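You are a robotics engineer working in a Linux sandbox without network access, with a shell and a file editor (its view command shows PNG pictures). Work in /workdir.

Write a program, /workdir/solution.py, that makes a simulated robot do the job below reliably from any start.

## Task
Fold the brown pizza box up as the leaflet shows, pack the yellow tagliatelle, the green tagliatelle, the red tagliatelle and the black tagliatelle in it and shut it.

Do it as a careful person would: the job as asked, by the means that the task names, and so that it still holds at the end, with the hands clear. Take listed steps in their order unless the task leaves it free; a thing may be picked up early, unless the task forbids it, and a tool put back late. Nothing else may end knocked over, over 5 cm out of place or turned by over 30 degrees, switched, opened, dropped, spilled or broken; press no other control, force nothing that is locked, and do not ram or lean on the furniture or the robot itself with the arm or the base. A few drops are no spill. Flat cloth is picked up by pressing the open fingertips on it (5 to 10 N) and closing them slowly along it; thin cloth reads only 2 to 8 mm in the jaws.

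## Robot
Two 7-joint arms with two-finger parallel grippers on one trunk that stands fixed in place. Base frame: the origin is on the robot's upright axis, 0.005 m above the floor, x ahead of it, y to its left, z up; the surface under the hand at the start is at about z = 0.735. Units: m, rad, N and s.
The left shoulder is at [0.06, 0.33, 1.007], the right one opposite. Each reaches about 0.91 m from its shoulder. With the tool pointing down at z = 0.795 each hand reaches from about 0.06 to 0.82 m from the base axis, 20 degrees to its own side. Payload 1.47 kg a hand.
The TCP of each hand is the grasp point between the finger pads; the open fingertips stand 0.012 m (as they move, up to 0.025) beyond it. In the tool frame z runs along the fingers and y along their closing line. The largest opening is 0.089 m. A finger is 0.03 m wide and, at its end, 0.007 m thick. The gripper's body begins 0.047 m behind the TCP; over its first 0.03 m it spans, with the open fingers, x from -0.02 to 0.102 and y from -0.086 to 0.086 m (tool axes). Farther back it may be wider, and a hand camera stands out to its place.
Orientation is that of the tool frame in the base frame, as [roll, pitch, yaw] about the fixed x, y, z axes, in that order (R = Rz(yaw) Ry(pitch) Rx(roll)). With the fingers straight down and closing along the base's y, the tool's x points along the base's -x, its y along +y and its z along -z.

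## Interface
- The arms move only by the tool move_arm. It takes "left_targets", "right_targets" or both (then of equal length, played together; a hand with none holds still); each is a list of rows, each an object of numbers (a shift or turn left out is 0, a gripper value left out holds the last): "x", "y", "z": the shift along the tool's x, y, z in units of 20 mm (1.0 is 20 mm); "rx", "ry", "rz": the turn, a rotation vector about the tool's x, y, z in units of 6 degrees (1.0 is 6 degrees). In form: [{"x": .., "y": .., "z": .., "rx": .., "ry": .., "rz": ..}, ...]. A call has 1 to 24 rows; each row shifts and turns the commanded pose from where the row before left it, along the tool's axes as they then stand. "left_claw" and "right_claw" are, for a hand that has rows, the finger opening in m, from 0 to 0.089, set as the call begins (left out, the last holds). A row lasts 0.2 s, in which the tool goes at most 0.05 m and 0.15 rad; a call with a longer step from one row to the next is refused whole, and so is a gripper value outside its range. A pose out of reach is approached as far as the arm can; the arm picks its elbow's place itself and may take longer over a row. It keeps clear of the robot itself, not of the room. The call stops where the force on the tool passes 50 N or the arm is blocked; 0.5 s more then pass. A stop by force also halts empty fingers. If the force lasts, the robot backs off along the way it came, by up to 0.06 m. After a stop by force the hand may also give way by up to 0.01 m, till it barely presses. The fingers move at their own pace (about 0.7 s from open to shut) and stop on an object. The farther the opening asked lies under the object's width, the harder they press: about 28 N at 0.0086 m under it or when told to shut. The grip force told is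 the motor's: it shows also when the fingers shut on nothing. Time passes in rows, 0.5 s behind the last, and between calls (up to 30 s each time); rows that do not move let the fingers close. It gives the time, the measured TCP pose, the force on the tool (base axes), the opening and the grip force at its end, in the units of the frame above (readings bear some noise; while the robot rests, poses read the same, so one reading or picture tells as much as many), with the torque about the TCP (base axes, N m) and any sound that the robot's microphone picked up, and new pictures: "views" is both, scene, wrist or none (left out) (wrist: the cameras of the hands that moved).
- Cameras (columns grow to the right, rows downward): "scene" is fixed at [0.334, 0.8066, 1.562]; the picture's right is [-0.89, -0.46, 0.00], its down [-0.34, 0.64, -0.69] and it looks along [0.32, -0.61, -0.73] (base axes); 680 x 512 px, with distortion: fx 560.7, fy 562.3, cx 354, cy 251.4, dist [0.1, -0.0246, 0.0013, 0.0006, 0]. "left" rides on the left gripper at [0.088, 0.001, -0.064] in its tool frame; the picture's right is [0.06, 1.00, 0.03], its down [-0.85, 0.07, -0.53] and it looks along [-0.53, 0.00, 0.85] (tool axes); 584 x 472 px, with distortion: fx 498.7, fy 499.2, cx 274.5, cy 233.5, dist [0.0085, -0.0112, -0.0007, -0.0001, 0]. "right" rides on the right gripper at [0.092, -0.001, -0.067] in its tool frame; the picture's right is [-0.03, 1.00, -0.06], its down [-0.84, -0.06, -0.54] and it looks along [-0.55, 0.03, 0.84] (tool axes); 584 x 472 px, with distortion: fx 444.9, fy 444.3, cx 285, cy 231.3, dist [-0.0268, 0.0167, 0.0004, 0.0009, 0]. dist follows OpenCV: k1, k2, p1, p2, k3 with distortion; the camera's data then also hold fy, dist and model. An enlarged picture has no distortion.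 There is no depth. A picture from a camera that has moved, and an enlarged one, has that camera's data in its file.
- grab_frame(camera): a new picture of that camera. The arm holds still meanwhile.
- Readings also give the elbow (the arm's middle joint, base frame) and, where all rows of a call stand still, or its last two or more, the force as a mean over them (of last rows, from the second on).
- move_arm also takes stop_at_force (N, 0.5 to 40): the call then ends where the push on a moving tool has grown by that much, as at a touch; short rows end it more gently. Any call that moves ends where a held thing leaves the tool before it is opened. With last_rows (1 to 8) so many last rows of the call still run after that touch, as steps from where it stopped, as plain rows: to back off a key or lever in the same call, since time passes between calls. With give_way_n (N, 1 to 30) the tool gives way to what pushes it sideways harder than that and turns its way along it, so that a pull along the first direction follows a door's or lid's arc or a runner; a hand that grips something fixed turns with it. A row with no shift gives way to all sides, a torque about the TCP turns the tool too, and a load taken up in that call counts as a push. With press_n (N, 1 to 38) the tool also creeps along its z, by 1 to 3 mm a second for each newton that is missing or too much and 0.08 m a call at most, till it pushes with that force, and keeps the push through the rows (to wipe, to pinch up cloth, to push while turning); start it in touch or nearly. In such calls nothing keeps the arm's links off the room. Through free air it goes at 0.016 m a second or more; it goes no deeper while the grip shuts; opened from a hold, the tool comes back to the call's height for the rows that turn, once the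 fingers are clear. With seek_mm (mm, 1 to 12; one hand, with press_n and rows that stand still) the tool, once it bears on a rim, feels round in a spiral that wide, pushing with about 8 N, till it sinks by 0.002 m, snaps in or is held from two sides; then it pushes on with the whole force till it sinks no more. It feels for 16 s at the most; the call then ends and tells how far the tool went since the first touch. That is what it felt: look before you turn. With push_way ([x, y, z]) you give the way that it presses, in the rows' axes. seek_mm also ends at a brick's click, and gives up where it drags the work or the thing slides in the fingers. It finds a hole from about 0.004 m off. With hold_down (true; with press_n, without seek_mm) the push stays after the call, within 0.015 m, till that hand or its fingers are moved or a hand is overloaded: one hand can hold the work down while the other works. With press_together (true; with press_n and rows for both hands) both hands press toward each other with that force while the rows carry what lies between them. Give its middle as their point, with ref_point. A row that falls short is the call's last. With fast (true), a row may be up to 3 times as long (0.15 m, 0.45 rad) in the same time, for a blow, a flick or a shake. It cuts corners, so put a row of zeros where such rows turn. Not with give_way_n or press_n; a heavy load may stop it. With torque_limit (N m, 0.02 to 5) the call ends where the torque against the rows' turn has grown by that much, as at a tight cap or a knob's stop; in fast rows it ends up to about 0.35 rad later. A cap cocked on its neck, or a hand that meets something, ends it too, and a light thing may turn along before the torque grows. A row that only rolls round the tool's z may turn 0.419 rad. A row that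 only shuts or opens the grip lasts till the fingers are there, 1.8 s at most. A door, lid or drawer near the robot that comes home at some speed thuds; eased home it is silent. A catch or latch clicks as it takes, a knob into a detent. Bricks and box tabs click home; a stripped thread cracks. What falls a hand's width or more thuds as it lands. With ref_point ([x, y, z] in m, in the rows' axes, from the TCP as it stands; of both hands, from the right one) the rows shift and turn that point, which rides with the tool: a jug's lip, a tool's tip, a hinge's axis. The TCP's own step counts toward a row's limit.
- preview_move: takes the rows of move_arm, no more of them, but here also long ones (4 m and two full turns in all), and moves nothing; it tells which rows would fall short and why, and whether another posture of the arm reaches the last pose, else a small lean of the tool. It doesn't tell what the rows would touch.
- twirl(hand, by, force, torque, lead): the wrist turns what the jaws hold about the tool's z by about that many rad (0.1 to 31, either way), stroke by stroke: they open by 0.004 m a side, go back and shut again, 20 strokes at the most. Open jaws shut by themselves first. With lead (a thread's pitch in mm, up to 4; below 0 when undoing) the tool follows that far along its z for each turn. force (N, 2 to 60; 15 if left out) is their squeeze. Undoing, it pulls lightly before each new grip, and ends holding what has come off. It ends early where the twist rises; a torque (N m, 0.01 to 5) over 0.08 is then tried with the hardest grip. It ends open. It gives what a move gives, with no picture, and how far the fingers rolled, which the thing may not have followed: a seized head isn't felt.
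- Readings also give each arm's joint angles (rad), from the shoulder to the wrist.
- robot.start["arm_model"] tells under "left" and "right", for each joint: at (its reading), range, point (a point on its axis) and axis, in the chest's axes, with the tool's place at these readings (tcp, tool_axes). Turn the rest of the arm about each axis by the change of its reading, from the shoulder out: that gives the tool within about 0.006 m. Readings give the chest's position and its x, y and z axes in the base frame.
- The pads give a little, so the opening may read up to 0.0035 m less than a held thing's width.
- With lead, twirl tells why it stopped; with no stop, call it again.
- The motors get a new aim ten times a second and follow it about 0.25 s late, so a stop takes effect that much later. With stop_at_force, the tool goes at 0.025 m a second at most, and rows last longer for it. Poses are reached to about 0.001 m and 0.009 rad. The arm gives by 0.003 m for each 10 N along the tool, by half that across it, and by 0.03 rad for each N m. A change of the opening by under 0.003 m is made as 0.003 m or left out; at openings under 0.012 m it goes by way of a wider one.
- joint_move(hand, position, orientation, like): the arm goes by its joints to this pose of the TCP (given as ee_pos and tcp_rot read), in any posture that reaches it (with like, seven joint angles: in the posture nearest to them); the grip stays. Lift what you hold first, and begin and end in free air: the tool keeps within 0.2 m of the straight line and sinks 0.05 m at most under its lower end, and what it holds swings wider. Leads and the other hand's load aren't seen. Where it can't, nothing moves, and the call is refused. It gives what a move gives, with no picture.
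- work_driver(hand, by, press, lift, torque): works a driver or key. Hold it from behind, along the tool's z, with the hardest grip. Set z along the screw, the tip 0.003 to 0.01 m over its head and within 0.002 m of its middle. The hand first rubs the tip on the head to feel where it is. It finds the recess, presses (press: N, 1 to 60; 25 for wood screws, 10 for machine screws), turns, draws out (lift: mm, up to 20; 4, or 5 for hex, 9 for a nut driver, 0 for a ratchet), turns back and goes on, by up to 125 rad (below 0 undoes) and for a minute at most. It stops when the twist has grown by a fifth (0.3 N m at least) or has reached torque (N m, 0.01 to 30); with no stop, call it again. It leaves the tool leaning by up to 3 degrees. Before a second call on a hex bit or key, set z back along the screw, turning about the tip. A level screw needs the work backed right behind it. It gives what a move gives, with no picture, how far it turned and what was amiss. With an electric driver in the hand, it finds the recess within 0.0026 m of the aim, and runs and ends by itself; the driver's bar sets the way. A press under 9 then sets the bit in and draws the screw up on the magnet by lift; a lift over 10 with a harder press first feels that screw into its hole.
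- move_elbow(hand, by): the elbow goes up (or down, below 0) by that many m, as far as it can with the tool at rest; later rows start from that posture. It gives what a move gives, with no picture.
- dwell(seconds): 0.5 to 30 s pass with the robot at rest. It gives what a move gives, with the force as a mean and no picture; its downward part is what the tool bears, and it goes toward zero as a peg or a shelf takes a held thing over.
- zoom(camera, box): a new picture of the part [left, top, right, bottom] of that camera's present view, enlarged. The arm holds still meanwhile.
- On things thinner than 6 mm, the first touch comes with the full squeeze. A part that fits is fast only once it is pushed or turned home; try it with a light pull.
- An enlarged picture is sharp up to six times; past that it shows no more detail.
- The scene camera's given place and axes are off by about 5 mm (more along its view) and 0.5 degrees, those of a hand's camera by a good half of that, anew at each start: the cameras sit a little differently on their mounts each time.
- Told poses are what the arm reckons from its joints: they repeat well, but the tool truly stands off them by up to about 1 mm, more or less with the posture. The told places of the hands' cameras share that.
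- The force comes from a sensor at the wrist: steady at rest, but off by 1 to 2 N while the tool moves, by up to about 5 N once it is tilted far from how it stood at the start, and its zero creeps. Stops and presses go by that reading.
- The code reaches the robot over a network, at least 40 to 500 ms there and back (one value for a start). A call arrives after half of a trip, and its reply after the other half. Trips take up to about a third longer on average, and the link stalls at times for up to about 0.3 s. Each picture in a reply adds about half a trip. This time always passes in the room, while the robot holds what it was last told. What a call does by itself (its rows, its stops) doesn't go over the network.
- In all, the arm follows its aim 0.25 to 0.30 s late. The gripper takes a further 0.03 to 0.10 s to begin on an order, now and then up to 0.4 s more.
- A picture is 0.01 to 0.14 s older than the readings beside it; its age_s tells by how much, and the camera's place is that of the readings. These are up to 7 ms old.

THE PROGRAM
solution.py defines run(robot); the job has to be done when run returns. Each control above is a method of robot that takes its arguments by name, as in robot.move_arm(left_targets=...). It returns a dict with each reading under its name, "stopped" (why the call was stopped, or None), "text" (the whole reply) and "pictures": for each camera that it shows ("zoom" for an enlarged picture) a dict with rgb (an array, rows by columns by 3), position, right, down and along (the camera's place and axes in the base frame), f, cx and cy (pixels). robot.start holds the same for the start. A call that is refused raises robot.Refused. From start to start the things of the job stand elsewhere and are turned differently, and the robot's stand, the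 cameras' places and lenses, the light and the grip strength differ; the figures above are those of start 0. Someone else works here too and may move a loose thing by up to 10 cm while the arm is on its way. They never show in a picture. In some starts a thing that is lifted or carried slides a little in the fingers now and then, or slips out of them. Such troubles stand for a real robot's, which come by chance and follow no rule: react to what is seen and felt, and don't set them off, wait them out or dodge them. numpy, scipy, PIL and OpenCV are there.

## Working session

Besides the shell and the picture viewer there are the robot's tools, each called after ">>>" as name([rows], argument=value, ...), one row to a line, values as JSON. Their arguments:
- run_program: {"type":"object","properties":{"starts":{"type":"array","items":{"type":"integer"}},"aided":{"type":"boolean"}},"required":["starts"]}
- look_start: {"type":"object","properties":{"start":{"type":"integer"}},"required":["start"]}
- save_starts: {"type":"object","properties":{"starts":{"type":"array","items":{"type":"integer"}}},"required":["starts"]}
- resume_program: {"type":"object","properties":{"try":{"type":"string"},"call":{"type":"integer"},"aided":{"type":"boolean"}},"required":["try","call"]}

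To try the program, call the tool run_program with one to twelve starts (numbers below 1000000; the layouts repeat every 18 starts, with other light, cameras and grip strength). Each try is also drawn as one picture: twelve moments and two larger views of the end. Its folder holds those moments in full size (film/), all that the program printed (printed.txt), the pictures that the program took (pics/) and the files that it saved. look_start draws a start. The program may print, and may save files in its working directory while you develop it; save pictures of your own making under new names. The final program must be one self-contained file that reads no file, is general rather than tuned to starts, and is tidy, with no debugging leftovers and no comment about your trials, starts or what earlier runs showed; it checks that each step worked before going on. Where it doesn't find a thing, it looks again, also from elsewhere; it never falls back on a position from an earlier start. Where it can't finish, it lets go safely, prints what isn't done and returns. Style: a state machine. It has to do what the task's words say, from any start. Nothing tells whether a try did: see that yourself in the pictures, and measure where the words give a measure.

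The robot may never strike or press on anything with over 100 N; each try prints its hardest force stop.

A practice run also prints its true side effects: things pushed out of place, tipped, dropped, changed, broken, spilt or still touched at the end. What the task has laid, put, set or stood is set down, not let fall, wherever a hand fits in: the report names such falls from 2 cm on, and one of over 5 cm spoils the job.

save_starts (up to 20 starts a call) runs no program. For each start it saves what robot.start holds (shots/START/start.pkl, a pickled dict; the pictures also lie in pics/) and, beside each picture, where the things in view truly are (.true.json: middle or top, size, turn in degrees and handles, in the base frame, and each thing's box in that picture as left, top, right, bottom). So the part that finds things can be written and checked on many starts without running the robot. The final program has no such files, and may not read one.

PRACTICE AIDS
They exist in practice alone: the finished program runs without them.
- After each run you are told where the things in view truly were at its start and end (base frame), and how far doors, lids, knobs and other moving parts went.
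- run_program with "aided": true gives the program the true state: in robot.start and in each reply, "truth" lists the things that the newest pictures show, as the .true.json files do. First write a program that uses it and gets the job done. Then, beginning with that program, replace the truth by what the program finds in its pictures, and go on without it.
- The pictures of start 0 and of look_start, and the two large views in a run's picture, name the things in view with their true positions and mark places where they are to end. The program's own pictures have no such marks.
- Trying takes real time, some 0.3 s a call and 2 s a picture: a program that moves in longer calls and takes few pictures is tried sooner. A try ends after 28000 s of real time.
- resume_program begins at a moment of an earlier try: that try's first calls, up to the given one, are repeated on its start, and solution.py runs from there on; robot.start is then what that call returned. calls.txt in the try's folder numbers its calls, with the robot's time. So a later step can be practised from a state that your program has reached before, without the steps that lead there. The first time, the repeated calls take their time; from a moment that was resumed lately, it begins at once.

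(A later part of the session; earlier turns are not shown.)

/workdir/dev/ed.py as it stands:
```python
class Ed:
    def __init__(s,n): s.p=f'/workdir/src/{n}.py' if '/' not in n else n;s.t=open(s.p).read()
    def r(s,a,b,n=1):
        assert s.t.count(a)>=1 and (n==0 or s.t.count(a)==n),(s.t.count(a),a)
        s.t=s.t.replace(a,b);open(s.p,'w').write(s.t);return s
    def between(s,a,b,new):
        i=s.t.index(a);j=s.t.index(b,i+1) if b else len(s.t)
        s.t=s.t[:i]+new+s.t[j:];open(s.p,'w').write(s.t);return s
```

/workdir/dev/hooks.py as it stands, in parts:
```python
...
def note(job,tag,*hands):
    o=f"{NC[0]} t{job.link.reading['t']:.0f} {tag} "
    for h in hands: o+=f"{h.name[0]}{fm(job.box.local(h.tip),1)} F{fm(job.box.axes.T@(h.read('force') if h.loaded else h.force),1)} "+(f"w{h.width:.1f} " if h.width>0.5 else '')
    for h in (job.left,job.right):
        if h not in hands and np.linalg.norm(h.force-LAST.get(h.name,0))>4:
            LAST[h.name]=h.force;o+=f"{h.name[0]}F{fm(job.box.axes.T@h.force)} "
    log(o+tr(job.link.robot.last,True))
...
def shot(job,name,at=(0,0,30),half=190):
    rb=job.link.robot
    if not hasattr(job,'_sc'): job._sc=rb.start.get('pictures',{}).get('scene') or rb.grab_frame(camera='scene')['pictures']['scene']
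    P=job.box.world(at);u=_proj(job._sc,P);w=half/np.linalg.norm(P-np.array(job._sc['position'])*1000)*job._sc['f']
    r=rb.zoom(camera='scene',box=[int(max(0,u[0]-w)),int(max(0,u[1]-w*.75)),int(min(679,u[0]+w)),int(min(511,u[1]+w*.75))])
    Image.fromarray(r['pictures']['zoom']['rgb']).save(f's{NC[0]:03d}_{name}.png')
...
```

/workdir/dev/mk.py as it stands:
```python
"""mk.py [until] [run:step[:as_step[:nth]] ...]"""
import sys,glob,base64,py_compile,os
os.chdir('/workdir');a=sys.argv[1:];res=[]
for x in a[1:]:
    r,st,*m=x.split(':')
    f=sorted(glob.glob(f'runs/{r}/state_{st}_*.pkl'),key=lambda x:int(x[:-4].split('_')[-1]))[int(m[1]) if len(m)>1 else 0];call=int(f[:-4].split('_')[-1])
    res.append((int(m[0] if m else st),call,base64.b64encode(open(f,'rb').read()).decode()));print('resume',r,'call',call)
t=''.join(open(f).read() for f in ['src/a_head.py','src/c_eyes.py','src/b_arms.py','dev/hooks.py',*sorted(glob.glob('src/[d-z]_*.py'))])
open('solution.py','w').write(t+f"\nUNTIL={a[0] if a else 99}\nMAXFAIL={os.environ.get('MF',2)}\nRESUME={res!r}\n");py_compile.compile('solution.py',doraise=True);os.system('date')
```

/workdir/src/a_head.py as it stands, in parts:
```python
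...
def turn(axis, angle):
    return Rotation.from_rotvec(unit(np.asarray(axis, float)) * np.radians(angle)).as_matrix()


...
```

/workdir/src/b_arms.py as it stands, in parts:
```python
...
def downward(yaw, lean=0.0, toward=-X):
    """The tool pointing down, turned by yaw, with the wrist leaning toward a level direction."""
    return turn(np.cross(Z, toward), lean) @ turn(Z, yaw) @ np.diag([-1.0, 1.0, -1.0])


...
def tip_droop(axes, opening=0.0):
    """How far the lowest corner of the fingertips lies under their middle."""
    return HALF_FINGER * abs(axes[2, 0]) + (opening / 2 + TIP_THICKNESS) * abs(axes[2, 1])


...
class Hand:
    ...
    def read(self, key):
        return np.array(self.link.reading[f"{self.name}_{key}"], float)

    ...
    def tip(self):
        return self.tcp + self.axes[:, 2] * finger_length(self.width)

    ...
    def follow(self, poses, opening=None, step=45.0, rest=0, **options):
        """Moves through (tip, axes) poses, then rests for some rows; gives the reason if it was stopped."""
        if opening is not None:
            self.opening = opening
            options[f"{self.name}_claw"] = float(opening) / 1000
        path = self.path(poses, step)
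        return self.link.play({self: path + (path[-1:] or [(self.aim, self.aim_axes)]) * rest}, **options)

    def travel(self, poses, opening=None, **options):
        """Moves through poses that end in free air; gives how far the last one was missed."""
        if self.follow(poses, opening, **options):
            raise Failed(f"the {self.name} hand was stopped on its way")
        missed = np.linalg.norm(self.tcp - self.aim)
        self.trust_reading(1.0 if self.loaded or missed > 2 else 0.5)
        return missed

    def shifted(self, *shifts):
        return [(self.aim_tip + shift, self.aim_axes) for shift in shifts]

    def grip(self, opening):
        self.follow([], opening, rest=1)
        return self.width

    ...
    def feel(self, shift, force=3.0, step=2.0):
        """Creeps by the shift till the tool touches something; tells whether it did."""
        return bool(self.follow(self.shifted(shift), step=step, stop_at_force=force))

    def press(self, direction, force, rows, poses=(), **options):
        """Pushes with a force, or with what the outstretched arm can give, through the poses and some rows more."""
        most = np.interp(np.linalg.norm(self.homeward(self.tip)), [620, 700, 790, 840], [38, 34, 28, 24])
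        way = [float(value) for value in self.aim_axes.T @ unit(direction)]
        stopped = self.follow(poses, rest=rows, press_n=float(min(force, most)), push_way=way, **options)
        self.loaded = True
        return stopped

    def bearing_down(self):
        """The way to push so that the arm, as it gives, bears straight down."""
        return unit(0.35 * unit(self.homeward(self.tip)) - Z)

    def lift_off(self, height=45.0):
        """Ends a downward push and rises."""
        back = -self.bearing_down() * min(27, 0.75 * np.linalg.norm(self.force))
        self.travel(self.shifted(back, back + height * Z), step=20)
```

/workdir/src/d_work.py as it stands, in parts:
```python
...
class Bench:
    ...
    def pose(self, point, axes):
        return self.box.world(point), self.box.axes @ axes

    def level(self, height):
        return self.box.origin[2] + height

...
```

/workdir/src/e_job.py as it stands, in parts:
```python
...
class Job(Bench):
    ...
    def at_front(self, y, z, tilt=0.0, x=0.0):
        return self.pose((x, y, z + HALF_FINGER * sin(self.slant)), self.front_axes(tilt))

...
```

>>> run_program(starts=[0,1,4,11], aided=true)

```text
start 0: the program ran to its end; ended at 265 s after 133 calls; force stops 2, the hardest at 55 N; side effects: gift box is still touched; picture: runs/048_start0/film.png
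truly, at the start (base frame, m): brown pizza box middle [0.629, 0.198, 0.737], turned -15.0 degrees; tagliatelle middle [0.782, -0.044, 0.748], turned 110.0 degrees; brown pizza box inside top [0.629, 0.2, 0.738], turned -15.0 degrees; tagliatelle middle [0.484, -0.199, 0.748], turned 35.0 degrees; tagliatelle middle [0.632, -0.234, 0.748], turned 165.0 degrees; tagliatelle middle [0.65, -0.148, 0.748], turned -124.0 degrees; brown pizza box left side middle [0.524, 0.226, 0.737], turned to -0.0 degrees (shut 90.0, open 0.0); brown pizza box left front ear middle [0.496, 0.117, 0.737], turned to -0.0 degrees (shut 90.0, open 0.0); brown pizza box left back ear middle [0.553, 0.335, 0.737], turned to 0.0 degrees (shut 90.0, open 0.0); brown pizza box front wall middle [0.6, 0.089, 0.737], turned to -0.0 degrees (shut 90.0, open 0.0); brown pizza box wall top middle [0.592, 0.06, 0.737], turned to -0.0 degrees (shut 90.0, open 0.0); brown pizza box back wall middle [0.658, 0.308, 0.737], turned to -0.0 degrees (shut 90.0, open 0.0); brown pizza box inner wall middle [0.585, 0.031, 0.737], turned to -0.0 degrees (shut 90.0, open 0.0); brown pizza box left lid wing middle [0.592, 0.44, 0.737], turned to 0.0 degrees (shut 90.0, open 0.0); brown pizza box right side middle [0.734, 0.17, 0.737], turned to -0.0 degrees (shut 90.0, open 0.0); brown pizza box right front ear middle [0.705, 0.062, 0.737], turned to -0.0 degrees (shut 90.0, open 0.0)
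truly, at the end (base frame, m): brown pizza box middle [0.581, 0.233, 0.737], turned -7.0 degrees; tagliatelle middle [0.782, -0.044, 0.748], turned 110.0 degrees; brown pizza box inside top [0.581, 0.234, 0.738], turned -7.0 degrees; tagliatelle middle [0.484, -0.199, 0.748], turned 35.0 degrees; brown pizza box left back ear middle [0.538, 0.325, 0.765], turned to 84.0 degrees (shut 90.0, open 0.0); brown pizza box right back ear middle [0.645, 0.311, 0.765], turned to 84.8 degrees (shut 90.0, open 0.0); brown pizza box left side middle [0.498, 0.243, 0.764], turned to 86.4 degrees (shut 90.0, open 0.0); brown pizza box back wall middle [0.595, 0.345, 0.737], turned to -0.0 degrees (shut 90.0, open 0.0); brown pizza box right side middle [0.663, 0.222, 0.764], turned to 86.6 degrees (shut 90.0, open 0.0); brown pizza box left front ear middle [0.516, 0.153, 0.765], turned to 83.3 degrees (shut 90.0, open 0.0); brown pizza box right front ear middle [0.624, 0.14, 0.765], turned to 83.7 degrees (shut 90.0, open 0.0); brown pizza box front wall middle [0.567, 0.121, 0.743], turned to 13.9 degrees (shut 90.0, open 0.0); brown pizza box inner wall middle [0.564, 0.1, 0.779], turned to 70.6 degrees (shut 90.0, open 0.0); brown pizza box lid middle [0.608, 0.452, 0.737], turned to -0.0 degrees (shut 90.0, open 0.0); brown pizza box left lid wing middle [0.512, 0.468, 0.737], turned to 0.1 degrees (shut 90.0, open 0.0); brown pizza box right lid wing middle [0.706, 0.443, 0.737], turned to 0.2 degrees (shut 90.0, open 0.0)
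truly, parts that move: brown pizza box left side turns from 90 (shut) to 0 (open) degrees: -0 at the start, -0 to 162.2 on the way, 86.4 at the end; brown pizza box left front ear turns from 90 (shut) to 0 (open) degrees: -0 at the start, -78.8 to 163.7 on the way, 83.3 at the end; brown pizza box left back ear turns from 90 (shut) to 0 (open) degrees: 0 at the start, -78.8 to 165.6 on the way, 84 at the end; brown pizza box front wall turns from 90 (shut) to 0 (open) degrees: -0 at the start, -0.1 to 93.6 on the way, 13.9 at the end; brown pizza box wall top turns from 90 (shut) to 0 (open) degrees: -0 at the start, -0.1 to 57.7 on the way, 26.9 at the end; brown pizza box back wall turns from 90 (shut) to 0 (open) degrees: -0 at the start, -0.5 to 0.9 on the way, -0 at the end; brown pizza box inner wall turns from 90 (shut) to 0 (open) degrees: -0 at the start, -0 to 121.7 on the way, 70.6 at the end; brown pizza box left lid wing turns from 90 (shut) to 0 (open) degrees: 0 at the start, 0 to 0.1 on the way, 0.1 at the end
Could not draw the tray into reach: the front wall is not in the jaws.
Could not draw the tray into reach: the front wall is not in the jaws.

start 1: the program ran to its end; ended at 227 s after 110 calls; force stops 0; side effects: gift box is still touched; picture: runs/048_start1/film.png
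truly, at the start (base frame, m): brown pizza box middle [0.544, 0.11, 0.744], turned 20.0 degrees; tagliatelle middle [0.538, -0.153, 0.755], turned -131.0 degrees; brown pizza box inside top [0.543, 0.111, 0.745], turned 20.0 degrees; tagliatelle middle [0.704, -0.163, 0.755], turned 91.0 degrees; tagliatelle middle [0.55, -0.369, 0.755], turned 77.0 degrees; tagliatelle middle [0.63, -0.305, 0.755], turned -145.0 degrees; brown pizza box left side middle [0.442, 0.073, 0.744], turned to 0.0 degrees (shut 90.0, open 0.0); brown pizza box left front ear middle [0.48, -0.033, 0.744], turned to -0.0 degrees (shut 90.0, open 0.0); brown pizza box left back ear middle [0.404, 0.179, 0.744], turned to 0.0 degrees (shut 90.0, open 0.0); chilli oil bottle middle [0.596, -0.53, 0.843], turned 82.0 degrees; brown pizza box front wall middle [0.582, 0.003, 0.744], turned to -0.0 degrees (shut 90.0, open 0.0); brown pizza box back wall middle [0.506, 0.216, 0.744], turned to -0.0 degrees (shut 90.0, open 0.0); brown pizza box wall top middle [0.592, -0.025, 0.744], turned to -0.0 degrees (shut 90.0, open 0.0); brown pizza box inner wall middle [0.602, -0.053, 0.744], turned to -0.0 degrees (shut 90.0, open 0.0); brown pizza box left lid wing middle [0.376, 0.288, 0.744], turned to -0.0 degrees (shut 90.0, open 0.0); brown pizza box right side middle [0.646, 0.146, 0.744], turned to -0.0 degrees (shut 90.0, open 0.0)
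truly, at the end (base frame, m): brown pizza box middle [0.534, 0.188, 0.744], turned -4.0 degrees; tagliatelle middle [0.538, -0.153, 0.755], turned -131.0 degrees; brown pizza box inside top [0.534, 0.189, 0.745], turned -4.0 degrees; brown pizza box back wall middle [0.542, 0.301, 0.744], turned to 0.0 degrees (shut 90.0, open 0.0); brown pizza box left back ear middle [0.481, 0.277, 0.776], turned to 84.5 degrees (shut 90.0, open 0.0); brown pizza box right back ear middle [0.6, 0.267, 0.777], turned to 89.0 degrees (shut 90.0, open 0.0); brown pizza box left side middle [0.447, 0.193, 0.77], turned to 76.2 degrees (shut 90.0, open 0.0); brown pizza box right side middle [0.623, 0.182, 0.769], turned to 73.6 degrees (shut 90.0, open 0.0); brown pizza box left front ear middle [0.469, 0.104, 0.776], turned to 81.8 degrees (shut 90.0, open 0.0); brown pizza box inner wall middle [0.523, 0.015, 0.744], turned to 0.1 degrees (shut 90.0, open 0.0); brown pizza box right front ear middle [0.589, 0.096, 0.777], turned to 81.6 degrees (shut 90.0, open 0.0); brown pizza box wall top middle [0.525, 0.045, 0.744], turned to -0.1 degrees (shut 90.0, open 0.0); brown pizza box lid middle [0.549, 0.408, 0.744], turned to -0.0 degrees (shut 90.0, open 0.0); brown pizza box front wall middle [0.527, 0.075, 0.744], turned to 0.0 degrees (shut 90.0, open 0.0); brown pizza box left lid wing middle [0.452, 0.418, 0.744], turned to 0.1 degrees (shut 90.0, open 0.0); brown pizza box right lid wing middle [0.646, 0.405, 0.744], turned to 0.1 degrees (shut 90.0, open 0.0)
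truly, parts that move: brown pizza box left side turns from 90 (shut) to 0 (open) degrees: 0 at the start, 0 to 161.9 on the way, 76.2 at the end; brown pizza box left front ear turns from 90 (shut) to 0 (open) degrees: -0 at the start, -78.9 to 162.3 on the way, 81.8 at the end; brown pizza box left back ear turns from 90 (shut) to 0 (open) degrees: 0 at the start, -78.9 to 165.2 on the way, 84.5 at the end; brown pizza box front wall turns from 90 (shut) to 0 (open) degrees: -0 at the start, -0 to 0.1 on the way, 0 at the end; brown pizza box back wall turns from 90 (shut) to 0 (open) degrees: -0 at the start, -0 to -0 on the way, 0 at the end; brown pizza box wall top turns from 90 (shut) to 0 (open) degrees: -0 at the start, -0.1 to -0 on the way, -0.1 at the end; brown pizza box inner wall turns from 90 (shut) to 0 (open) degrees: -0 at the start, -0 to 0.1 on the way, 0.1 at the end; brown pizza box left lid wing turns from 90 (shut) to 0 (open) degrees: -0 at the start, -0 to 0.1 on the way, 0.1 at the end
Could not draw the flat box into reach: the flat box did not come along.
Could not lift the front wall: the front wall slipped off the finger.

start 4: the program ran to its end; ended at 280 s after 138 calls; force stops 0; side effects: gift box is still touched; picture: runs/048_start4/film.png
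truly, at the start (base frame, m): brown pizza box middle [0.61, 0.265, 0.74], turned 29.0 degrees; tagliatelle middle [0.6, -0.186, 0.752], turned 76.0 degrees; brown pizza box inside top [0.609, 0.266, 0.742], turned 29.0 degrees; tagliatelle middle [0.681, -0.094, 0.752], turned -146.0 degrees; tagliatelle middle [0.57, 0.007, 0.752], turned 27.0 degrees; tagliatelle middle [0.799, -0.108, 0.752], turned -153.0 degrees; brown pizza box left back ear middle [0.461, 0.311, 0.74], turned to 0.0 degrees (shut 90.0, open 0.0); brown pizza box left side middle [0.515, 0.213, 0.74], turned to 0.0 degrees (shut 90.0, open 0.0); brown pizza box left lid wing middle [0.416, 0.415, 0.74], turned to 0.0 degrees (shut 90.0, open 0.0); brown pizza box back wall middle [0.555, 0.364, 0.74], turned to -0.0 degrees (shut 90.0, open 0.0); yellow salt vial middle [0.68, -0.29, 0.794], turned -80.0 degrees; brown pizza box left front ear middle [0.569, 0.114, 0.74], turned to -0.0 degrees (shut 90.0, open 0.0); brown pizza box lid middle [0.503, 0.459, 0.74], turned to -0.0 degrees (shut 90.0, open 0.0); brown pizza box front wall middle [0.664, 0.166, 0.74], turned to -0.0 degrees (shut 90.0, open 0.0); brown pizza box right back ear middle [0.65, 0.416, 0.74], turned to 0.0 degrees (shut 90.0, open 0.0); brown pizza box wall top middle [0.679, 0.139, 0.74], turned to -0.0 degrees (shut 90.0, open 0.0)
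truly, at the end (base frame, m): brown pizza box middle [0.581, 0.286, 0.74], turned 5.0 degrees; brown pizza box inside top [0.581, 0.288, 0.742], turned 5.0 degrees; tagliatelle middle [0.57, 0.007, 0.752], turned 27.0 degrees; tagliatelle middle [0.799, -0.108, 0.752], turned -153.0 degrees; brown pizza box left back ear middle [0.519, 0.367, 0.769], turned to 85.6 degrees (shut 90.0, open 0.0); brown pizza box back wall middle [0.571, 0.399, 0.74], turned to 0.1 degrees (shut 90.0, open 0.0); brown pizza box right back ear middle [0.628, 0.376, 0.769], turned to 84.6 degrees (shut 90.0, open 0.0); brown pizza box left side middle [0.497, 0.279, 0.767], turned to 85.4 degrees (shut 90.0, open 0.0); brown pizza box right side middle [0.664, 0.293, 0.767], turned to 85.3 degrees (shut 90.0, open 0.0); brown pizza box inner wall middle [0.59, 0.177, 0.798], turned to 68.8 degrees (shut 90.0, open 0.0); brown pizza box left front ear middle [0.533, 0.195, 0.769], turned to 83.0 degrees (shut 90.0, open 0.0); brown pizza box right front ear middle [0.642, 0.204, 0.769], turned to 81.7 degrees (shut 90.0, open 0.0); brown pizza box wall top middle [0.591, 0.158, 0.778], turned to 29.7 degrees (shut 90.0, open 0.0); brown pizza box front wall middle [0.589, 0.18, 0.757], turned to 40.0 degrees (shut 90.0, open 0.0); brown pizza box lid middle [0.563, 0.507, 0.74], turned to -0.1 degrees (shut 90.0, open 0.0); brown pizza box left lid wing middle [0.465, 0.502, 0.74], turned to 0.1 degrees (shut 90.0, open 0.0)
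truly, parts that move: brown pizza box left back ear turns from 90 (shut) to 0 (open) degrees: 0 at the start, -78.9 to 168.5 on the way, 85.6 at the end; brown pizza box left side turns from 90 (shut) to 0 (open) degrees: 0 at the start, 0 to 162 on the way, 85.4 at the end; brown pizza box left lid wing turns from 90 (shut) to 0 (open) degrees: 0 at the start, 0 to 0.1 on the way, 0.1 at the end; brown pizza box back wall turns from 90 (shut) to 0 (open) degrees: -0 at the start, -0 to 0.1 on the way, 0.1 at the end; brown pizza box left front ear turns from 90 (shut) to 0 (open) degrees: -0 at the start, -78.9 to 162.8 on the way, 83 at the end; brown pizza box lid turns from 90 (shut) to 0 (open) degrees: -0 at the start, -0.1 to -0 on the way, -0.1 at the end; brown pizza box front wall turns from 90 (shut) to 0 (open) degrees: -0 at the start, -0 to 92.1 on the way, 40 at the end; brown pizza box right back ear turns from 90 (shut) to 0 (open) degrees: 0 at the start, -78.9 to 168.2 on the way, 84.6 at the end
Could not draw the flat box into reach: the flat box did not come along.
Could not draw the tray into reach: the front wall is not in the jaws.

start 11: the program ran to its end; ended at 271 s after 129 calls; force stops 1, the hardest at 58 N; side effects: gift box is still touched; picture: runs/048_start11/film.png
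truly, at the start (base frame, m): brown pizza box middle [0.609, 0.142, 0.739], turned -5.0 degrees; tagliatelle middle [0.625, -0.232, 0.75], turned -12.0 degrees; brown pizza box inside top [0.609, 0.144, 0.74], turned -5.0 degrees; tagliatelle middle [0.746, -0.169, 0.75], turned 6.0 degrees; tagliatelle middle [0.788, -0.299, 0.75], turned 67.0 degrees; tagliatelle middle [0.795, -0.066, 0.75], turned 132.0 degrees; brown pizza box left side middle [0.501, 0.152, 0.739], turned to -0.0 degrees (shut 90.0, open 0.0); brown pizza box left back ear middle [0.512, 0.264, 0.739], turned to 0.0 degrees (shut 90.0, open 0.0); brown pizza box left front ear middle [0.491, 0.04, 0.739], turned to -0.0 degrees (shut 90.0, open 0.0); brown pizza box back wall middle [0.62, 0.255, 0.739], turned to -0.0 degrees (shut 90.0, open 0.0); brown pizza box front wall middle [0.598, 0.029, 0.739], turned to -0.0 degrees (shut 90.0, open 0.0); brown pizza box inner wall middle [0.593, -0.03, 0.739], turned to -0.0 degrees (shut 90.0, open 0.0); brown pizza box wall top middle [0.595, 0.0, 0.739], turned to -0.0 degrees (shut 90.0, open 0.0); brown pizza box left lid wing middle [0.533, 0.375, 0.739], turned to 0.0 degrees (shut 90.0, open 0.0); brown pizza box lid middle [0.63, 0.362, 0.739], turned to 0.0 degrees (shut 90.0, open 0.0); brown pizza box right side middle [0.717, 0.132, 0.739], turned to -0.0 degrees (shut 90.0, open 0.0)
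truly, at the end (base frame, m): brown pizza box middle [0.587, 0.199, 0.739], turned 2.0 degrees; brown pizza box inside top [0.587, 0.2, 0.74], turned 2.0 degrees; tagliatelle middle [0.746, -0.169, 0.75], turned 6.0 degrees; tagliatelle middle [0.788, -0.299, 0.75], turned 67.0 degrees; tagliatelle middle [0.795, -0.066, 0.75], turned 132.0 degrees; brown pizza box left back ear middle [0.528, 0.28, 0.768], turned to 88.9 degrees (shut 90.0, open 0.0); brown pizza box back wall middle [0.582, 0.312, 0.739], turned to 0.0 degrees (shut 90.0, open 0.0); brown pizza box right back ear middle [0.639, 0.286, 0.768], turned to 85.5 degrees (shut 90.0, open 0.0); brown pizza box left side middle [0.502, 0.195, 0.765], turned to 84.0 degrees (shut 90.0, open 0.0); brown pizza box right side middle [0.671, 0.202, 0.765], turned to 83.8 degrees (shut 90.0, open 0.0); brown pizza box inner wall middle [0.591, 0.089, 0.796], turned to 70.2 degrees (shut 90.0, open 0.0); brown pizza box wall top middle [0.592, 0.07, 0.776], turned to 29.2 degrees (shut 90.0, open 0.0); brown pizza box left front ear middle [0.535, 0.109, 0.768], turned to 81.8 degrees (shut 90.0, open 0.0); brown pizza box right front ear middle [0.646, 0.114, 0.768], turned to 82.1 degrees (shut 90.0, open 0.0); brown pizza box front wall middle [0.591, 0.092, 0.756], turned to 40.0 degrees (shut 90.0, open 0.0); brown pizza box lid middle [0.578, 0.42, 0.739], turned to -0.0 degrees (shut 90.0, open 0.0)
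truly, parts that move: brown pizza box left side turns from 90 (shut) to 0 (open) degrees: -0 at the start, -0 to 160.9 on the way, 84 at the end; brown pizza box left back ear turns from 90 (shut) to 0 (open) degrees: 0 at the start, -75.7 to 167.4 on the way, 88.9 at the end; brown pizza box left front ear turns from 90 (shut) to 0 (open) degrees: -0 at the start, -75.7 to 161 on the way, 81.8 at the end; brown pizza box back wall turns from 90 (shut) to 0 (open) degrees: -0 at the start, -0 to 0.8 on the way, 0 at the end; brown pizza box front wall turns from 90 (shut) to 0 (open) degrees: -0 at the start, -0.1 to 94.3 on the way, 40 at the end; brown pizza box inner wall turns from 90 (shut) to 0 (open) degrees: -0 at the start, -1 to 121.5 on the way, 70.2 at the end; brown pizza box wall top turns from 90 (shut) to 0 (open) degrees: -0 at the start, -0.1 to 58.2 on the way, 29.2 at the end; brown pizza box left lid wing turns from 90 (shut) to 0 (open) degrees: 0 at the start, 0 to 0 on the way, 0 at the end
Could not draw the tray into reach: the front wall is not in the jaws.
Could not draw the tray into reach: the right hand was stopped on its way.
```

```bash
cd /workdir && cat runs/048_start0/log.txt | cut -c1-200
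```

```text
== 0 0 find the flat box
12 survey err(-0.7 -1.0)-0.0 moved (0 0) 0.0 sup138 c0.63
== 1 12 he flat box into reach
station (175 216 0) -9 -> (107 215 0) 0 cost 614 gap 100
15 t23 card l(0.2 215.9 3.0) F(-0.1 0.2 0.2) err(-0.7 -1.0)-0.0 
18 t30 hold r(-0.7 -172.1 2.5) F(-0.6 -0.1 9.6) lF(1 -1 18) 
19 t34 slid l(-63.3 210.4 2.3) F(7.7 0.2 18.9) r(-0.7 -172.1 2.6) F(3.6 1.8 9.8) err(-21.1 0.0)8.0 
23 locate err(-0.4 -0.4)-0.1 moved (8 1) -1.4 sup42 c0.40
== 2 23 fold up the far side
26 t46 hold r(-0.8 -61.4 4.1) F(-2.1 -1.2 37.2) lF(0 -0 0) err(-0.4 -0.4)-0.1 
28 locate err(-0.5 -0.3)-0.1 moved (0 -0) -0.0 sup35 c0.91
30 t53 table l(156.9 -59.4 -0.2) F(0.6 0.4 1.2) rF(-2 -1 37) 
31 t56 loaded l(148.5 -58.3 7.5) F(19.8 0.2 0.2) err(-0.4 0.1)-0.1 Rs=7 
32 t57 pry l(143.0 -58.2 25.6) F(16.0 0.9 4.2) Rs=28 
33 t59 pry l(130.6 -58.4 41.3) F(13.7 0.8 11.2) Rs=50 
34 t61 pry l(114.5 -58.4 50.7) F(9.2 1.8 17.0) Rs=71 
35 t62 off l(144.9 -59.5 46.0) F(-0.4 0.2 -0.2) Rs=32 
37 t68 folded l(64.2 -4.3 33.5) F(5.6 0.1 1.4) RBe=-3 RFe=-3 Rs=136 
38 t71 crushed l(52.6 -4.4 17.1) F(18.9 -1.4 21.4) RBe=-79 RFe=-79 Rs=162 
40 t75 side l(130.5 28.7 98.9) F(0.1 0.0 0.1) RBe=-39 RFe=-39 Rs=85 
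== 3 40 fold up the near side
42 locate err(-0.5 -0.4)-0.5 moved (-1 0) 0.4 sup35 c0.90
44 t83 table l(-156.3 -59.6 -11.4) F(0.2 -0.1 0.3) err(0.4 -0.4)0.5 
45 t85 loaded l(-149.3 -59.2 -13.2) F(-13.5 0.5 5.4) err(0.6 -0.1)-0.5 
46 t87 pry l(-147.2 -58.8 0.1) F(-13.8 0.8 -0.3) err(1.0 -0.8)-0.5 Ls=14 
47 t89 pry l(-140.1 -58.2 16.9) F(-16.7 1.1 7.1) rF(3 1 34) err(0.8 -0.0)-0.5 Ls=34 
48 t91 pry l(-119.2 -59.0 27.6) F(-4.0 -0.9 1.8) Ls=65 
49 t92 off l(-157.5 -58.6 39.7) F(-0.1 -0.1 0.2) Ls=30 
51 t98 folded l(-63.3 -4.8 31.1) F(-6.6 0.4 3.8) LBe=-7 LFe=-7 Ls=139 
52 t100 crushed l(-53.8 -4.9 15.2) F(-12.2 0.3 32.9) LBe=-79 LFe=-79 Ls=162 
54 t104 side l(-130.2 29.6 99.7) F(0.3 0.2 -0.1) LBe=-39 LFe=-39 Ls=85 
== 4 54 fold in the back ears
56 locate err(-0.4 -1.5)0.0 moved (1 1) -0.5 sup35 c1.00
60 t118 ear l(45.5 85.2 56.3) F(0.1 0.0 -0.2) RBe=85 
65 t130 ear l(-44.5 85.1 56.7) F(0.2 0.0 -0.1) LBe=84 
== 5 66 fold in the front ears
69 t138 hold r(-1.0 -176.2 3.8) F(-0.5 -0.1 19.5) err(-3.2 -2.8)0.0 
71 locate err(-0.5 -0.7)0.1 moved (-3 -2) -0.1 sup35 c0.91
75 t153 ear l(-46.6 -84.9 59.9) F(-0.0 0.2 0.1) rF(-1 -0 20) LFe=83 Ls=76 
80 t166 ear l(46.7 -87.1 61.0) F(0.4 0.3 0.0) RFe=83 Rs=75 
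== 6 81 lift the front wall
83 locate err(-0.4 -0.7)0.1 moved (-0 -0) -0.0 sup35 c0.91
85 t175 hold l(-1.9 50.8 2.7) F(-4.6 0.4 30.7) 
90 t184 table r(-1.7 -211.2 -0.2) F(-0.5 0.1 -0.2) lF(-4 0 29) 
91 t187 loaded r(-0.4 -203.2 -0.2) F(-2.3 -8.1 2.5) 
92 t189 pry r(-0.5 -199.8 19.2) F(-1.5 -8.1 1.0) I=9 T=9 
93 t191 pry r(0.0 -186.1 39.3) F(-1.8 -6.7 3.6) I=32 T=15 
94 t193 pry r(-0.2 -164.5 51.2) F(-0.4 -3.4 4.2) I=63 T=13 
95 t194 off r(-1.4 -201.7 60.3) F(-0.3 0.2 -0.2) I=28 T=1 
== 7 95 fold up the front wall
96 t196 free r(-0.5 -217.2 1.8) F(-0.5 0.2 -0.3) 
98 t202 wall r(0.0 -78.1 81.0) F(0.4 -0.6 1.2) F=76 I=56 LFe=85 RFe=85 T=12 
99 t205 top r(-0.1 -53.8 64.0) F(-7.6 -5.6 25.7) err(0.1 -0.4)0.1 F=92 I=72 LFe=98 RFe=102 Rs=77 
100 t208 released r(0.1 -170.0 79.9) F(-0.2 0.4 -0.2) F=45 I=36 LFe=83 RFe=84 T=3 
== 8 100 ll the inner wall over
109 t222 vee r(0.2 -66.2 55.9) F(-10.8 -4.7 38.2) w35.9 lF(0 1 27) F=93 I=84 LFe=106 Ls=80 RFe=106 Rs=80 T=10 
   ! 110 stopped in row 5 (right hand): the force on the tool passed its limit at 55 N (the readings are from after the stop); the commanded pose is now the measured one
110 t223 low r(1.1 -68.2 57.1) F(-0.5 -3.9 5.2) w33.1 lF(-2 1 4) T=12 
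   ! 112 stopped in row 5 (right hand): the force on the tool passed its limit at 51 N (the readings are from after the stop); the commanded pose is now the measured one
   ! 113 stopped in row 2 (right hand): the held thing left the tool; the commanded pose is now the measured one
117 t242 pinch r(1.0 -81.8 13.3) F(-0.7 0.8 -2.9) w9.4 err(2.1 0.7)0.1 tilt1 F=90 I=122 LFe=90 Ls=88 RFe=90 Rs=88 T=58 
118 t244 eased r(3.5 -81.4 9.5) F(-0.3 -1.4 3.1) w16.0 err(3.8 -1.7)0.1 T=49 
120 t247 off r(0.6 -82.0 79.1) F(-0.3 0.2 -0.2) w40.2 err(2.6 -17.0)0.1 F=53 I=71 LFe=85 RFe=85 T=27 
== 9 120 aw the tray into reach
station (120 218 0) -2 -> (110 10 0) 10 cost 580 gap 38
   ! 124 stopped in row 1 (right hand): the held thing left the tool; the commanded pose is now the measured one
FAILED the front wall is not in the jaws
== 9 126 aw the tray into reach
station (120 217 0) -2 -> (110 10 0) 10 cost 580 gap 38
   ! 129 stopped in row 1 (right hand): the held thing left the tool; the commanded pose is now the measured one
FAILED the front wall is not in the jaws
END draw the tray into reach real330 box(581 233 737)-7 F=14 I=71 LBe=84 LFe=83 Ls=86 RBe=85 RFe=84 Rs=87 T=27 
```

```bash
cd /workdir && grep -v " ear \| table \| side \| hold " runs/048_start1/log.txt | cut -c1-170; for s in 4 11; do echo; echo "#### $s"; grep "survey\|station\|slid\|!" runs/048_start$s/log.txt | cut -c1-170;  sed -n '/^== 6/,/^== 9/p' runs/048_start$s/log.txt | cut -c1-170; done
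```

```text
== 0 0 find the flat box
14 survey err(0.1 -0.2)0.1 moved (0 0) 0.0 sup222 c0.76
== 1 14 he flat box into reach
station (127 120 0) 24 -> (107 200 0) 0 cost 587 gap 84
17 t26 card l(24.1 214.6 3.0) F(-0.1 0.0 0.5) err(0.1 -0.2)0.1 
21 t37 slid l(171.8 177.3 2.8) F(-6.1 -1.1 17.4) r(-1.1 -170.3 5.0) F(2.9 -7.4 17.8) err(64.7 -19.0)-20.9 
25 locate err(-0.1 -0.2)-0.2 moved (4 -9) 3.3 sup42 c0.43
FAILED the flat box did not come along
== 1 27 he flat box into reach
station (111 191 0) 3 -> (107 200 0) 0 cost 583 gap 84
29 t52 card l(0.4 215.8 3.0) F(0.1 0.1 0.5) 
33 t64 slid l(15.4 215.5 2.6) F(-5.5 -4.5 17.6) r(-0.8 -170.3 4.9) F(6.1 -3.3 16.9) err(6.6 -1.1)-2.2 
37 locate err(-0.9 -0.7)0.0 moved (3 -3) 1.1 sup43 c0.44
== 2 37 fold up the far side
42 locate err(-0.9 -0.8)0.1 moved (0 0) -0.0 sup35 c0.87
45 t87 loaded l(147.5 -60.0 6.5) F(20.5 -0.4 -0.2) err(-1.2 -0.6)0.1 Rs=6 
46 t88 pry l(142.5 -59.9 24.0) F(17.6 0.3 2.8) Rs=26 
47 t90 pry l(130.5 -60.0 40.3) F(15.0 0.7 9.9) Rs=49 
48 t92 pry l(114.3 -60.0 50.3) F(10.6 2.1 16.3) Rs=70 
49 t94 off l(144.1 -61.6 45.9) F(-0.3 -0.0 0.4) Rs=32 
51 t100 folded l(64.3 -5.0 34.0) F(5.5 -0.1 1.8) Rs=135 
52 t102 crushed l(52.5 -4.8 17.3) F(15.9 -1.4 18.6) RBe=-78 RFe=-78 Rs=161 
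== 3 54 fold up the near side
56 locate err(-0.8 -0.8)-0.5 moved (-1 -0) 0.6 sup35 c0.85
59 t116 loaded l(-149.7 -59.1 -13.8) F(-14.0 -0.5 4.6) err(0.1 -0.6)-0.5 
60 t118 pry l(-148.6 -58.4 -0.6) F(-12.5 -0.0 -2.3) rF(0 1 36) Ls=14 
61 t120 pry l(-142.3 -58.1 14.6) F(-17.3 1.4 4.0) rF(4 2 34) err(0.5 0.0)-0.5 Ls=32 
62 t122 pry l(-123.0 -59.4 28.1) F(-6.9 0.1 2.8) Ls=61 
63 t123 off l(-160.1 -59.1 39.4) F(-0.2 0.2 -0.3) Ls=28 
65 t129 folded l(-65.3 -4.6 30.8) F(-8.5 0.7 4.1) LBe=-5 LFe=-5 Ls=138 
66 t132 crushed l(-55.5 -4.7 14.9) F(-12.4 0.3 31.7) LBe=-79 LFe=-79 Ls=162 
== 4 68 fold in the back ears
70 locate err(-1.2 -0.9)0.2 moved (2 0) -0.7 sup35 c0.88
== 5 80 fold in the front ears
85 locate err(-0.8 -1.0)0.3 moved (-3 -1) -0.2 sup35 c0.87
== 6 95 lift the front wall
97 locate err(-1.3 -0.5)0.3 moved (0 -1) 0.0 sup35 c0.88
106 t221 loaded r(1.3 -193.0 4.2) F(0.3 -2.5 5.5) 
107 t223 pry r(-0.7 -169.9 19.3) F(0.2 0.0 -0.2) 
108 t224 off r(-1.0 -207.8 31.7) F(0.2 0.2 0.1) 
FAILED the front wall slipped off the finger
END lift the front wall real265 box(534 188 744)-4 LBe=84 LFe=82 Ls=76 RBe=89 RFe=82 Rs=74 

#### 4
13 survey err(0.7 -1.0)0.1 moved (0 0) 0.0 sup211 c0.76
station (141 256 0) 25 -> (107 280 0) 0 cost 687 gap 20
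20 t36 slid l(154.4 184.5 2.8) F(-5.1 0.1 13.0) r(-1.3 -170.7 7.1) F(6.4 -5.3 19.2) err(70.9 -17.3)-19.9 
station (111 276 0) 4 -> (107 280 0) 0 cost 685 gap 20
33 t64 slid l(21.8 214.6 2.3) F(-6.1 -1.9 16.7) r(-0.6 -171.0 2.7) F(6.7 -1.4 16.4) err(11.8 0.2)-3.1 
   ! 118 stopped in row 2 (right hand): the held thing left the tool; the commanded pose is now the measured one
   ! 119 stopped in row 2 (right hand): the held thing left the tool; the commanded pose is now the measured one
station (113 278 0) 0 -> (110 150 0) 0 cost 693 gap 16
== 6 95 lift the front wall
97 locate err(0.9 -0.4)-0.4 moved (-0 0) -0.0 sup35 c0.88
99 t205 hold l(-1.8 49.5 2.7) F(-4.3 0.4 30.0) 
104 t214 table r(-1.9 -210.1 4.3) F(0.4 -0.1 0.0) lF(-4 0 30) 
105 t217 loaded r(-0.5 -203.4 3.9) F(-1.4 -7.3 2.3) 
106 t219 pry r(-0.5 -200.4 22.9) F(-1.1 -8.5 0.9) F=3 I=7 T=8 
107 t221 pry r(-0.1 -186.2 43.6) F(-0.8 -7.2 3.1) F=-0 I=16 T=30 
108 t223 pry r(-0.1 -165.7 57.3) F(-0.2 -5.1 6.4) T=55 
109 t224 off r(-2.2 -201.4 65.0) F(0.2 0.1 0.2) I=2 T=23 
== 7 109 fold up the front wall
110 t225 free r(1.0 -216.1 7.3) F(0.1 -0.2 0.2) 
112 t232 wall r(-0.7 -77.6 85.3) F(0.9 -1.1 2.3) F=78 I=11 LFe=86 RFe=86 T=47 
113 t235 top r(-0.9 -52.7 62.6) F(-2.4 -0.1 15.3) F=92 I=32 LFe=110 Ls=84 RFe=110 Rs=84 T=58 
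114 t238 released r(-0.4 -170.0 83.5) F(0.4 -0.1 0.4) F=46 I=12 LFe=83 RFe=82 T=29 
== 8 114 ll the inner wall over
   ! 118 stopped in row 2 (right hand): the held thing left the tool; the commanded pose is now the measured one
   ! 119 stopped in row 2 (right hand): the held thing left the tool; the commanded pose is now the measured one
123 t253 vee r(0.7 -78.3 30.6) F(-3.0 -3.5 8.3) w21.1 err(1.5 -0.6)-0.4 F=89 I=109 LFe=90 Ls=86 RFe=90 Rs=86 T=48 
124 t256 low r(-0.6 -73.9 10.2) F(-0.8 2.6 -1.0) w32.9 I=102 T=51 
128 t261 pinch r(0.9 -84.0 15.9) F(0.9 -2.8 -5.6) w9.2 I=121 Ls=88 Rs=88 T=58 
129 t263 eased r(1.2 -80.1 16.4) F(-0.1 -2.1 3.7) w16.3 I=119 T=51 
131 t265 off r(-20.6 -82.4 83.0) F(0.2 0.1 0.1) w40.3 F=51 I=69 LFe=84 Ls=85 RFe=84 Rs=85 T=30 
== 9 131 aw the tray into reach

#### 11
13 survey err(0.1 -0.4)0.4 moved (0 0) 0.0 sup162 c0.62
station (143 136 0) -8 -> (107 195 0) 0 cost 625 gap 120
20 t37 slid l(-52.1 211.4 2.3) F(5.4 -4.4 17.5) r(-1.1 -171.4 2.6) F(1.3 -5.2 14.5) err(-17.8 -3.5)6.4 
   ! 106 stopped in row 2 (right hand): the held thing left the tool; the commanded pose is now the measured one
   ! 107 stopped in row 4 (right hand): the held thing left the tool; the commanded pose is now the measured one
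   ! 108 stopped in row 4 (right hand): the held thing left the tool; the commanded pose is now the measured one
station (119 190 0) -1 -> (110 -0 0) 0 cost 598 gap 90
station (120 192 0) -1 -> (110 -0 0) 0 cost 598 gap 90
   ! 126 stopped in row 1 (right hand): the force on the tool passed its limit at 58 N (the readings are from after the stop); the commanded pose is now the measured one
== 6 82 lift the front wall
84 locate err(0.0 -0.2)-0.1 moved (-0 0) 0.0 sup35 c0.91
86 t186 hold l(-1.4 51.8 2.6) F(-5.2 -0.6 29.9) 
91 t196 table r(-0.6 -209.9 -0.1) F(0.3 -0.1 0.4) lF(-4 -1 30) 
92 t199 loaded r(-0.1 -202.3 0.0) F(-1.9 -6.7 3.9) 
93 t201 pry r(-0.1 -199.9 18.7) F(-1.2 -9.0 1.0) F=5 I=5 T=5 
94 t203 pry r(0.9 -191.1 38.7) F(-0.9 -11.4 3.5) err(0.8 0.5)-0.1 F=7 I=14 T=15 
95 t205 pry r(0.7 -169.1 52.8) F(0.4 -5.8 3.9) F=0 T=50 
96 t207 off r(-1.4 -202.7 63.7) F(-0.0 -0.2 -0.1) I=-1 T=21 
== 7 96 fold up the front wall
97 t208 free r(-0.2 -216.8 1.2) F(0.3 -0.3 0.7) 
99 t215 wall r(0.0 -77.8 82.8) F(1.6 -1.7 2.7) F=81 I=8 LFe=87 RFe=87 T=42 
100 t218 top r(0.1 -56.8 62.7) F(-8.1 -9.4 25.4) lF(-2 2 29) F=94 I=18 LFe=116 Ls=80 RFe=116 Rs=80 T=56 
101 t221 released r(-0.2 -169.9 79.8) F(0.1 -0.3 0.3) F=49 I=4 LFe=82 RFe=82 T=27 
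== 8 101 ll the inner wall over
   ! 106 stopped in row 2 (right hand): the held thing left the tool; the commanded pose is now the measured one
   ! 107 stopped in row 4 (right hand): the held thing left the tool; the commanded pose is now the measured one
   ! 108 stopped in row 4 (right hand): the held thing left the tool; the commanded pose is now the measured one
110 t238 vee r(1.2 -75.9 30.0) F(-2.5 -3.1 10.0) w23.5 F=89 I=110 LFe=90 Ls=86 RFe=90 Rs=86 T=41 
111 t240 low r(-0.1 -71.5 8.5) F(0.4 2.2 1.4) w32.4 I=106 T=45 
115 t246 pinch r(-0.3 -82.4 11.0) F(0.1 -0.1 -7.6) w9.1 err(1.6 0.6)-0.1 tilt1 F=90 I=121 Ls=88 Rs=88 T=58 
116 t248 eased r(2.9 -79.5 12.2) F(-0.4 -1.7 5.0) w15.6 T=50 
118 t250 off r(-0.5 -83.2 79.6) F(0.1 -0.5 -0.4) w40.1 F=52 I=70 LFe=83 Ls=84 RFe=83 Rs=84 T=29 
== 9 118 aw the tray into reach
```

```bash
cd /workdir && grep " table \| ear " runs/048_start1/log.txt | cut -c1-150; grep "^10[3-6] " runs/048_start1/all.txt | cut -c1-120;  grep "^10[3-6] " runs/048_start1/all.txt | grep -o "stopped.*"; sed -n '/^== 6/,/^== 11/p' runs/042_start7/log.txt | grep -v "!" | cut -c1-150
```

```text
44 t84 table l(155.3 -60.8 -0.2) F(0.6 0.4 1.3) rF(-3 -3 38) 
58 t114 table l(-155.8 -59.4 -11.8) F(-0.1 0.3 0.2) 
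74 t151 ear l(45.0 84.9 57.0) F(-0.2 0.4 0.0) RBe=89 
79 t164 ear l(-44.8 84.8 56.3) F(-0.3 0.3 0.4) LBe=85 
89 t185 ear l(-45.3 -85.1 60.2) F(-0.4 0.1 0.5) rF(-2 -1 20) LFe=82 Ls=76 
94 t198 ear l(45.6 -85.8 61.4) F(-0.1 0.2 0.2) RFe=82 Rs=74 
105 t218 table r(-1.0 -210.5 1.3) F(0.2 -0.2 0.2) lF(-5 -1 30) 
103 move_arm t215.0 lF(-5.7 0.3 30.8) r[8] (522 -41 864) F(0.2 0.0 0.0) w0 q(0.1 0.3 0.4 2.1 0.3 0.6 0.3) box(534 187 74
104 move_arm t216.6 lF(-5.5 -1.1 30.5) r[5] (522 -22 772) F(0.6 0.5 0.4) w0 q(0.4 0.6 0.2 1.9 -0.2 0.7 0.8) box(534 187 
105 move_arm t218.2 lF(-5.0 -1.0 30.0) r[9] (522 -22 768) F(0.2 -0.2 0.2) w0 q(0.4 0.6 0.2 1.9 -0.2 0.7 0.8) box(534 187
106 move_arm t220.9 lF(-4.7 -0.9 29.7) r[10] (525 -5 770) F(0.2 -2.5 5.5) w0 q(0.4 0.6 0.2 1.8 -0.2 0.7 0.8) box(534 188
stopped in row 5 (right hand): F
== 6 100 pry_front real0
102 locate err(0.0 1.3)0.7 moved (0 -0) -0.1 sup35 c0.89
104 t226 hold l(-1.5 50.9 4.0) F(-4.2 2.0 30.0) rF(2 1 19) err(0.0 1.3)0.7 LBe=88 LFe=85 Ls=83 RBe=88 RFe=84 Rs=84 
109 t236 table r(-0.5 -210.7 -0.2) F(0.4 0.6 0.5) lF(-2 1 29) err(0.7 1.5)-0.3 
110 t238 loaded r(-0.9 -200.9 -0.2) F(-2.1 -7.2 4.0) err(0.6 1.2)0.7 
111 t240 pry r(-0.9 -199.1 14.6) F(-0.5 -8.2 0.9) F=4 I=4 T=4 
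112 t242 pry r(-0.6 -193.8 30.4) F(-1.0 -11.2 2.9) F=6 I=10 T=11 
113 t244 pry r(-0.6 -181.3 46.0) F(-1.1 -8.2 3.9) F=4 I=15 T=31 
114 t246 off r(-1.3 -217.5 57.2) F(0.3 0.5 0.5) F=-0 I=-1 T=9 
== 7 114 raise_front real36
115 t247 free r(0.3 -215.9 1.3) F(0.4 0.2 0.7) 
116 t248 wall r(0.1 -208.0 1.0) F(-1.4 -11.9 1.8) 
117 t250 wall r(1.2 -181.1 36.4) F(0.8 -6.7 3.9) err(0.7 1.4)0.7 F=3 I=14 T=35 
118 t254 wall r(0.2 -78.1 84.1) F(-0.6 -1.5 2.5) F=64 I=10 T=62 
119 t256 top r(-0.1 -61.3 75.2) F(0.8 -0.2 4.1) F=73 LFe=86 RFe=87 T=72 
120 t257 top r(0.1 -54.5 66.5) F(-0.5 0.9 8.5) F=76 I=12 LFe=92 RFe=91 T=77 
121 t258 top r(0.0 -51.1 54.4) F(0.4 1.3 7.1) F=78 I=14 LFe=95 Ls=89 RFe=93 Rs=89 T=90 
122 t259 top r(-0.1 -50.3 49.6) F(-1.4 2.0 17.1) F=79 I=26 Ls=91 T=85 
123 t262 released r(-0.0 -165.4 79.4) F(0.2 0.6 0.8) F=37 I=9 LFe=85 Ls=83 RFe=85 Rs=84 T=44 
== 8 123 roll_front real56
125 t267 vee r(0.3 -72.4 53.7) F(0.3 -4.1 3.1) w61.7 F=81 I=12 LFe=88 RFe=88 T=56 
126 t268 vee r(0.4 -68.7 48.8) F(0.3 -1.4 3.1) w56.1 F=86 I=14 LFe=92 RFe=92 T=61 
127 t269 vee r(-0.7 -66.8 43.8) F(0.0 -0.2 3.2) w52.7 F=90 I=18 LFe=97 Ls=85 RFe=97 T=66 
128 t270 vee r(-0.4 -66.0 40.2) F(-0.5 -0.2 6.1) w47.7 I=24 Ls=87 Rs=87 T=72 
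129 t271 vee r(-0.2 -68.0 34.0) F(-0.6 0.9 4.6) w39.7 LFe=92 Ls=89 RFe=92 Rs=89 T=90 
130 t272 vee r(0.1 -70.8 29.7) F(-2.8 -1.0 6.7) w32.9 F=88 I=33 LFe=90 RFe=90 T=97 
131 t274 vee r(0.3 -73.6 26.1) F(0.0 1.3 4.6) w26.0 I=51 T=96 
132 t275 vee r(0.4 -76.5 24.4) F(-0.9 2.7 5.2) w19.5 I=64 
133 t277 low r(-0.0 -73.3 8.7) F(0.4 2.4 3.7) w32.5 I=60 
137 t283 pinch r(-0.9 -81.5 9.2) F(2.1 7.3 -6.0) w9.3 err(-0.3 1.1)-0.3 F=90 I=110 T=71 
138 t285 eased r(0.3 -81.3 4.6) F(0.5 0.2 0.8) w15.2 I=102 T=77 
140 t287 off r(-0.8 -83.7 78.8) F(0.3 0.3 0.4) w40.3 
== 9 140 draw_tray real89
station (116 151 0) 1 -> (110 70 0) 0 cost 564 gap 60
149 locate err(0.4 1.0)0.6 moved (-0 -2) -0.1 sup35 c0.88
== 10 149 lock_tabs real109
151 t306 home r(-0.9 -82.9 55.7) F(-2.4 -0.8 16.5) lF(0 -0 0) err(0.4 1.0)0.6 I=99 T=80 
152 t308 home r(-0.8 -82.6 55.4) F(-2.2 -1.3 22.4) I=96 T=83 
153 t310 home r(-0.7 -81.8 55.3) F(-2.4 -0.5 28.2) I=93 T=86 
154 t313 home r(-0.7 -81.7 55.1) F(-3.5 -2.2 35.6) I=91 T=88 
155 t316 home r(-0.7 -81.7 55.0) F(-2.2 -1.9 39.9) 
== 11 156 raise_back real125
```

```bash
cd /workdir && python3 - <<'E'
exec(open('/workdir/dev/ed.py').read())
e=Ed('e_job')
e.between("        for opening, height in ((25, 8)","    def pinch_front",'''        for opening in (25, 18, 12.5):
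            hand.follow([self.at_front(-88 + opening / 2, 9)], opening, step=1.5)
        note(self, 'closed', hand)  #D
        heeled = turn(Y, -48) @ downward(180)
        hand.follow([self.pose((30, -82, 34), heeled)], step=5)
        note(self, 'heeled', hand)  #D
        shot(self, 'heel', (0, -80, 60), 130)  #D
        hand.press(hand.bearing_down(), 15, 10, hold_down=True)
        note(self, 'borne', hand)  #D
        hand.press(hand.bearing_down(), 20, 10, opening=0.0)
        note(self, 'pinch', hand)  #D
        hand.press(hand.bearing_down(), 30, 10, opening=15.0)
        note(self, 'eased', hand)  #D
        hand.grip(32)
        hand.lift_off(60)
        note(self, 'off', hand)  #D

''')
e.r('''        note(self, 'ear', hand)  #D
        hand.travel(hand.shifted(30 * Z))
''','''        hand.travel([self.pose((40 * side, 85 * end, height), axes) for height in (51, 51, 51, 85)])
        note(self, 'ear', hand)  #D
''')
Ed('d_work').r('''        hand.feel(-18 * Z)
''','''        if hand.feel(-18 * Z):
            hand.follow(hand.shifted(min(0, self.level(tip_droop(axes) - 2) - hand.tip[2]) * Z))
''')
E
MF=0 python3 dev/mk.py 9 048_start4:8
```

```text
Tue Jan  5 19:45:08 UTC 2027
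resume 048_start4 call 114
```

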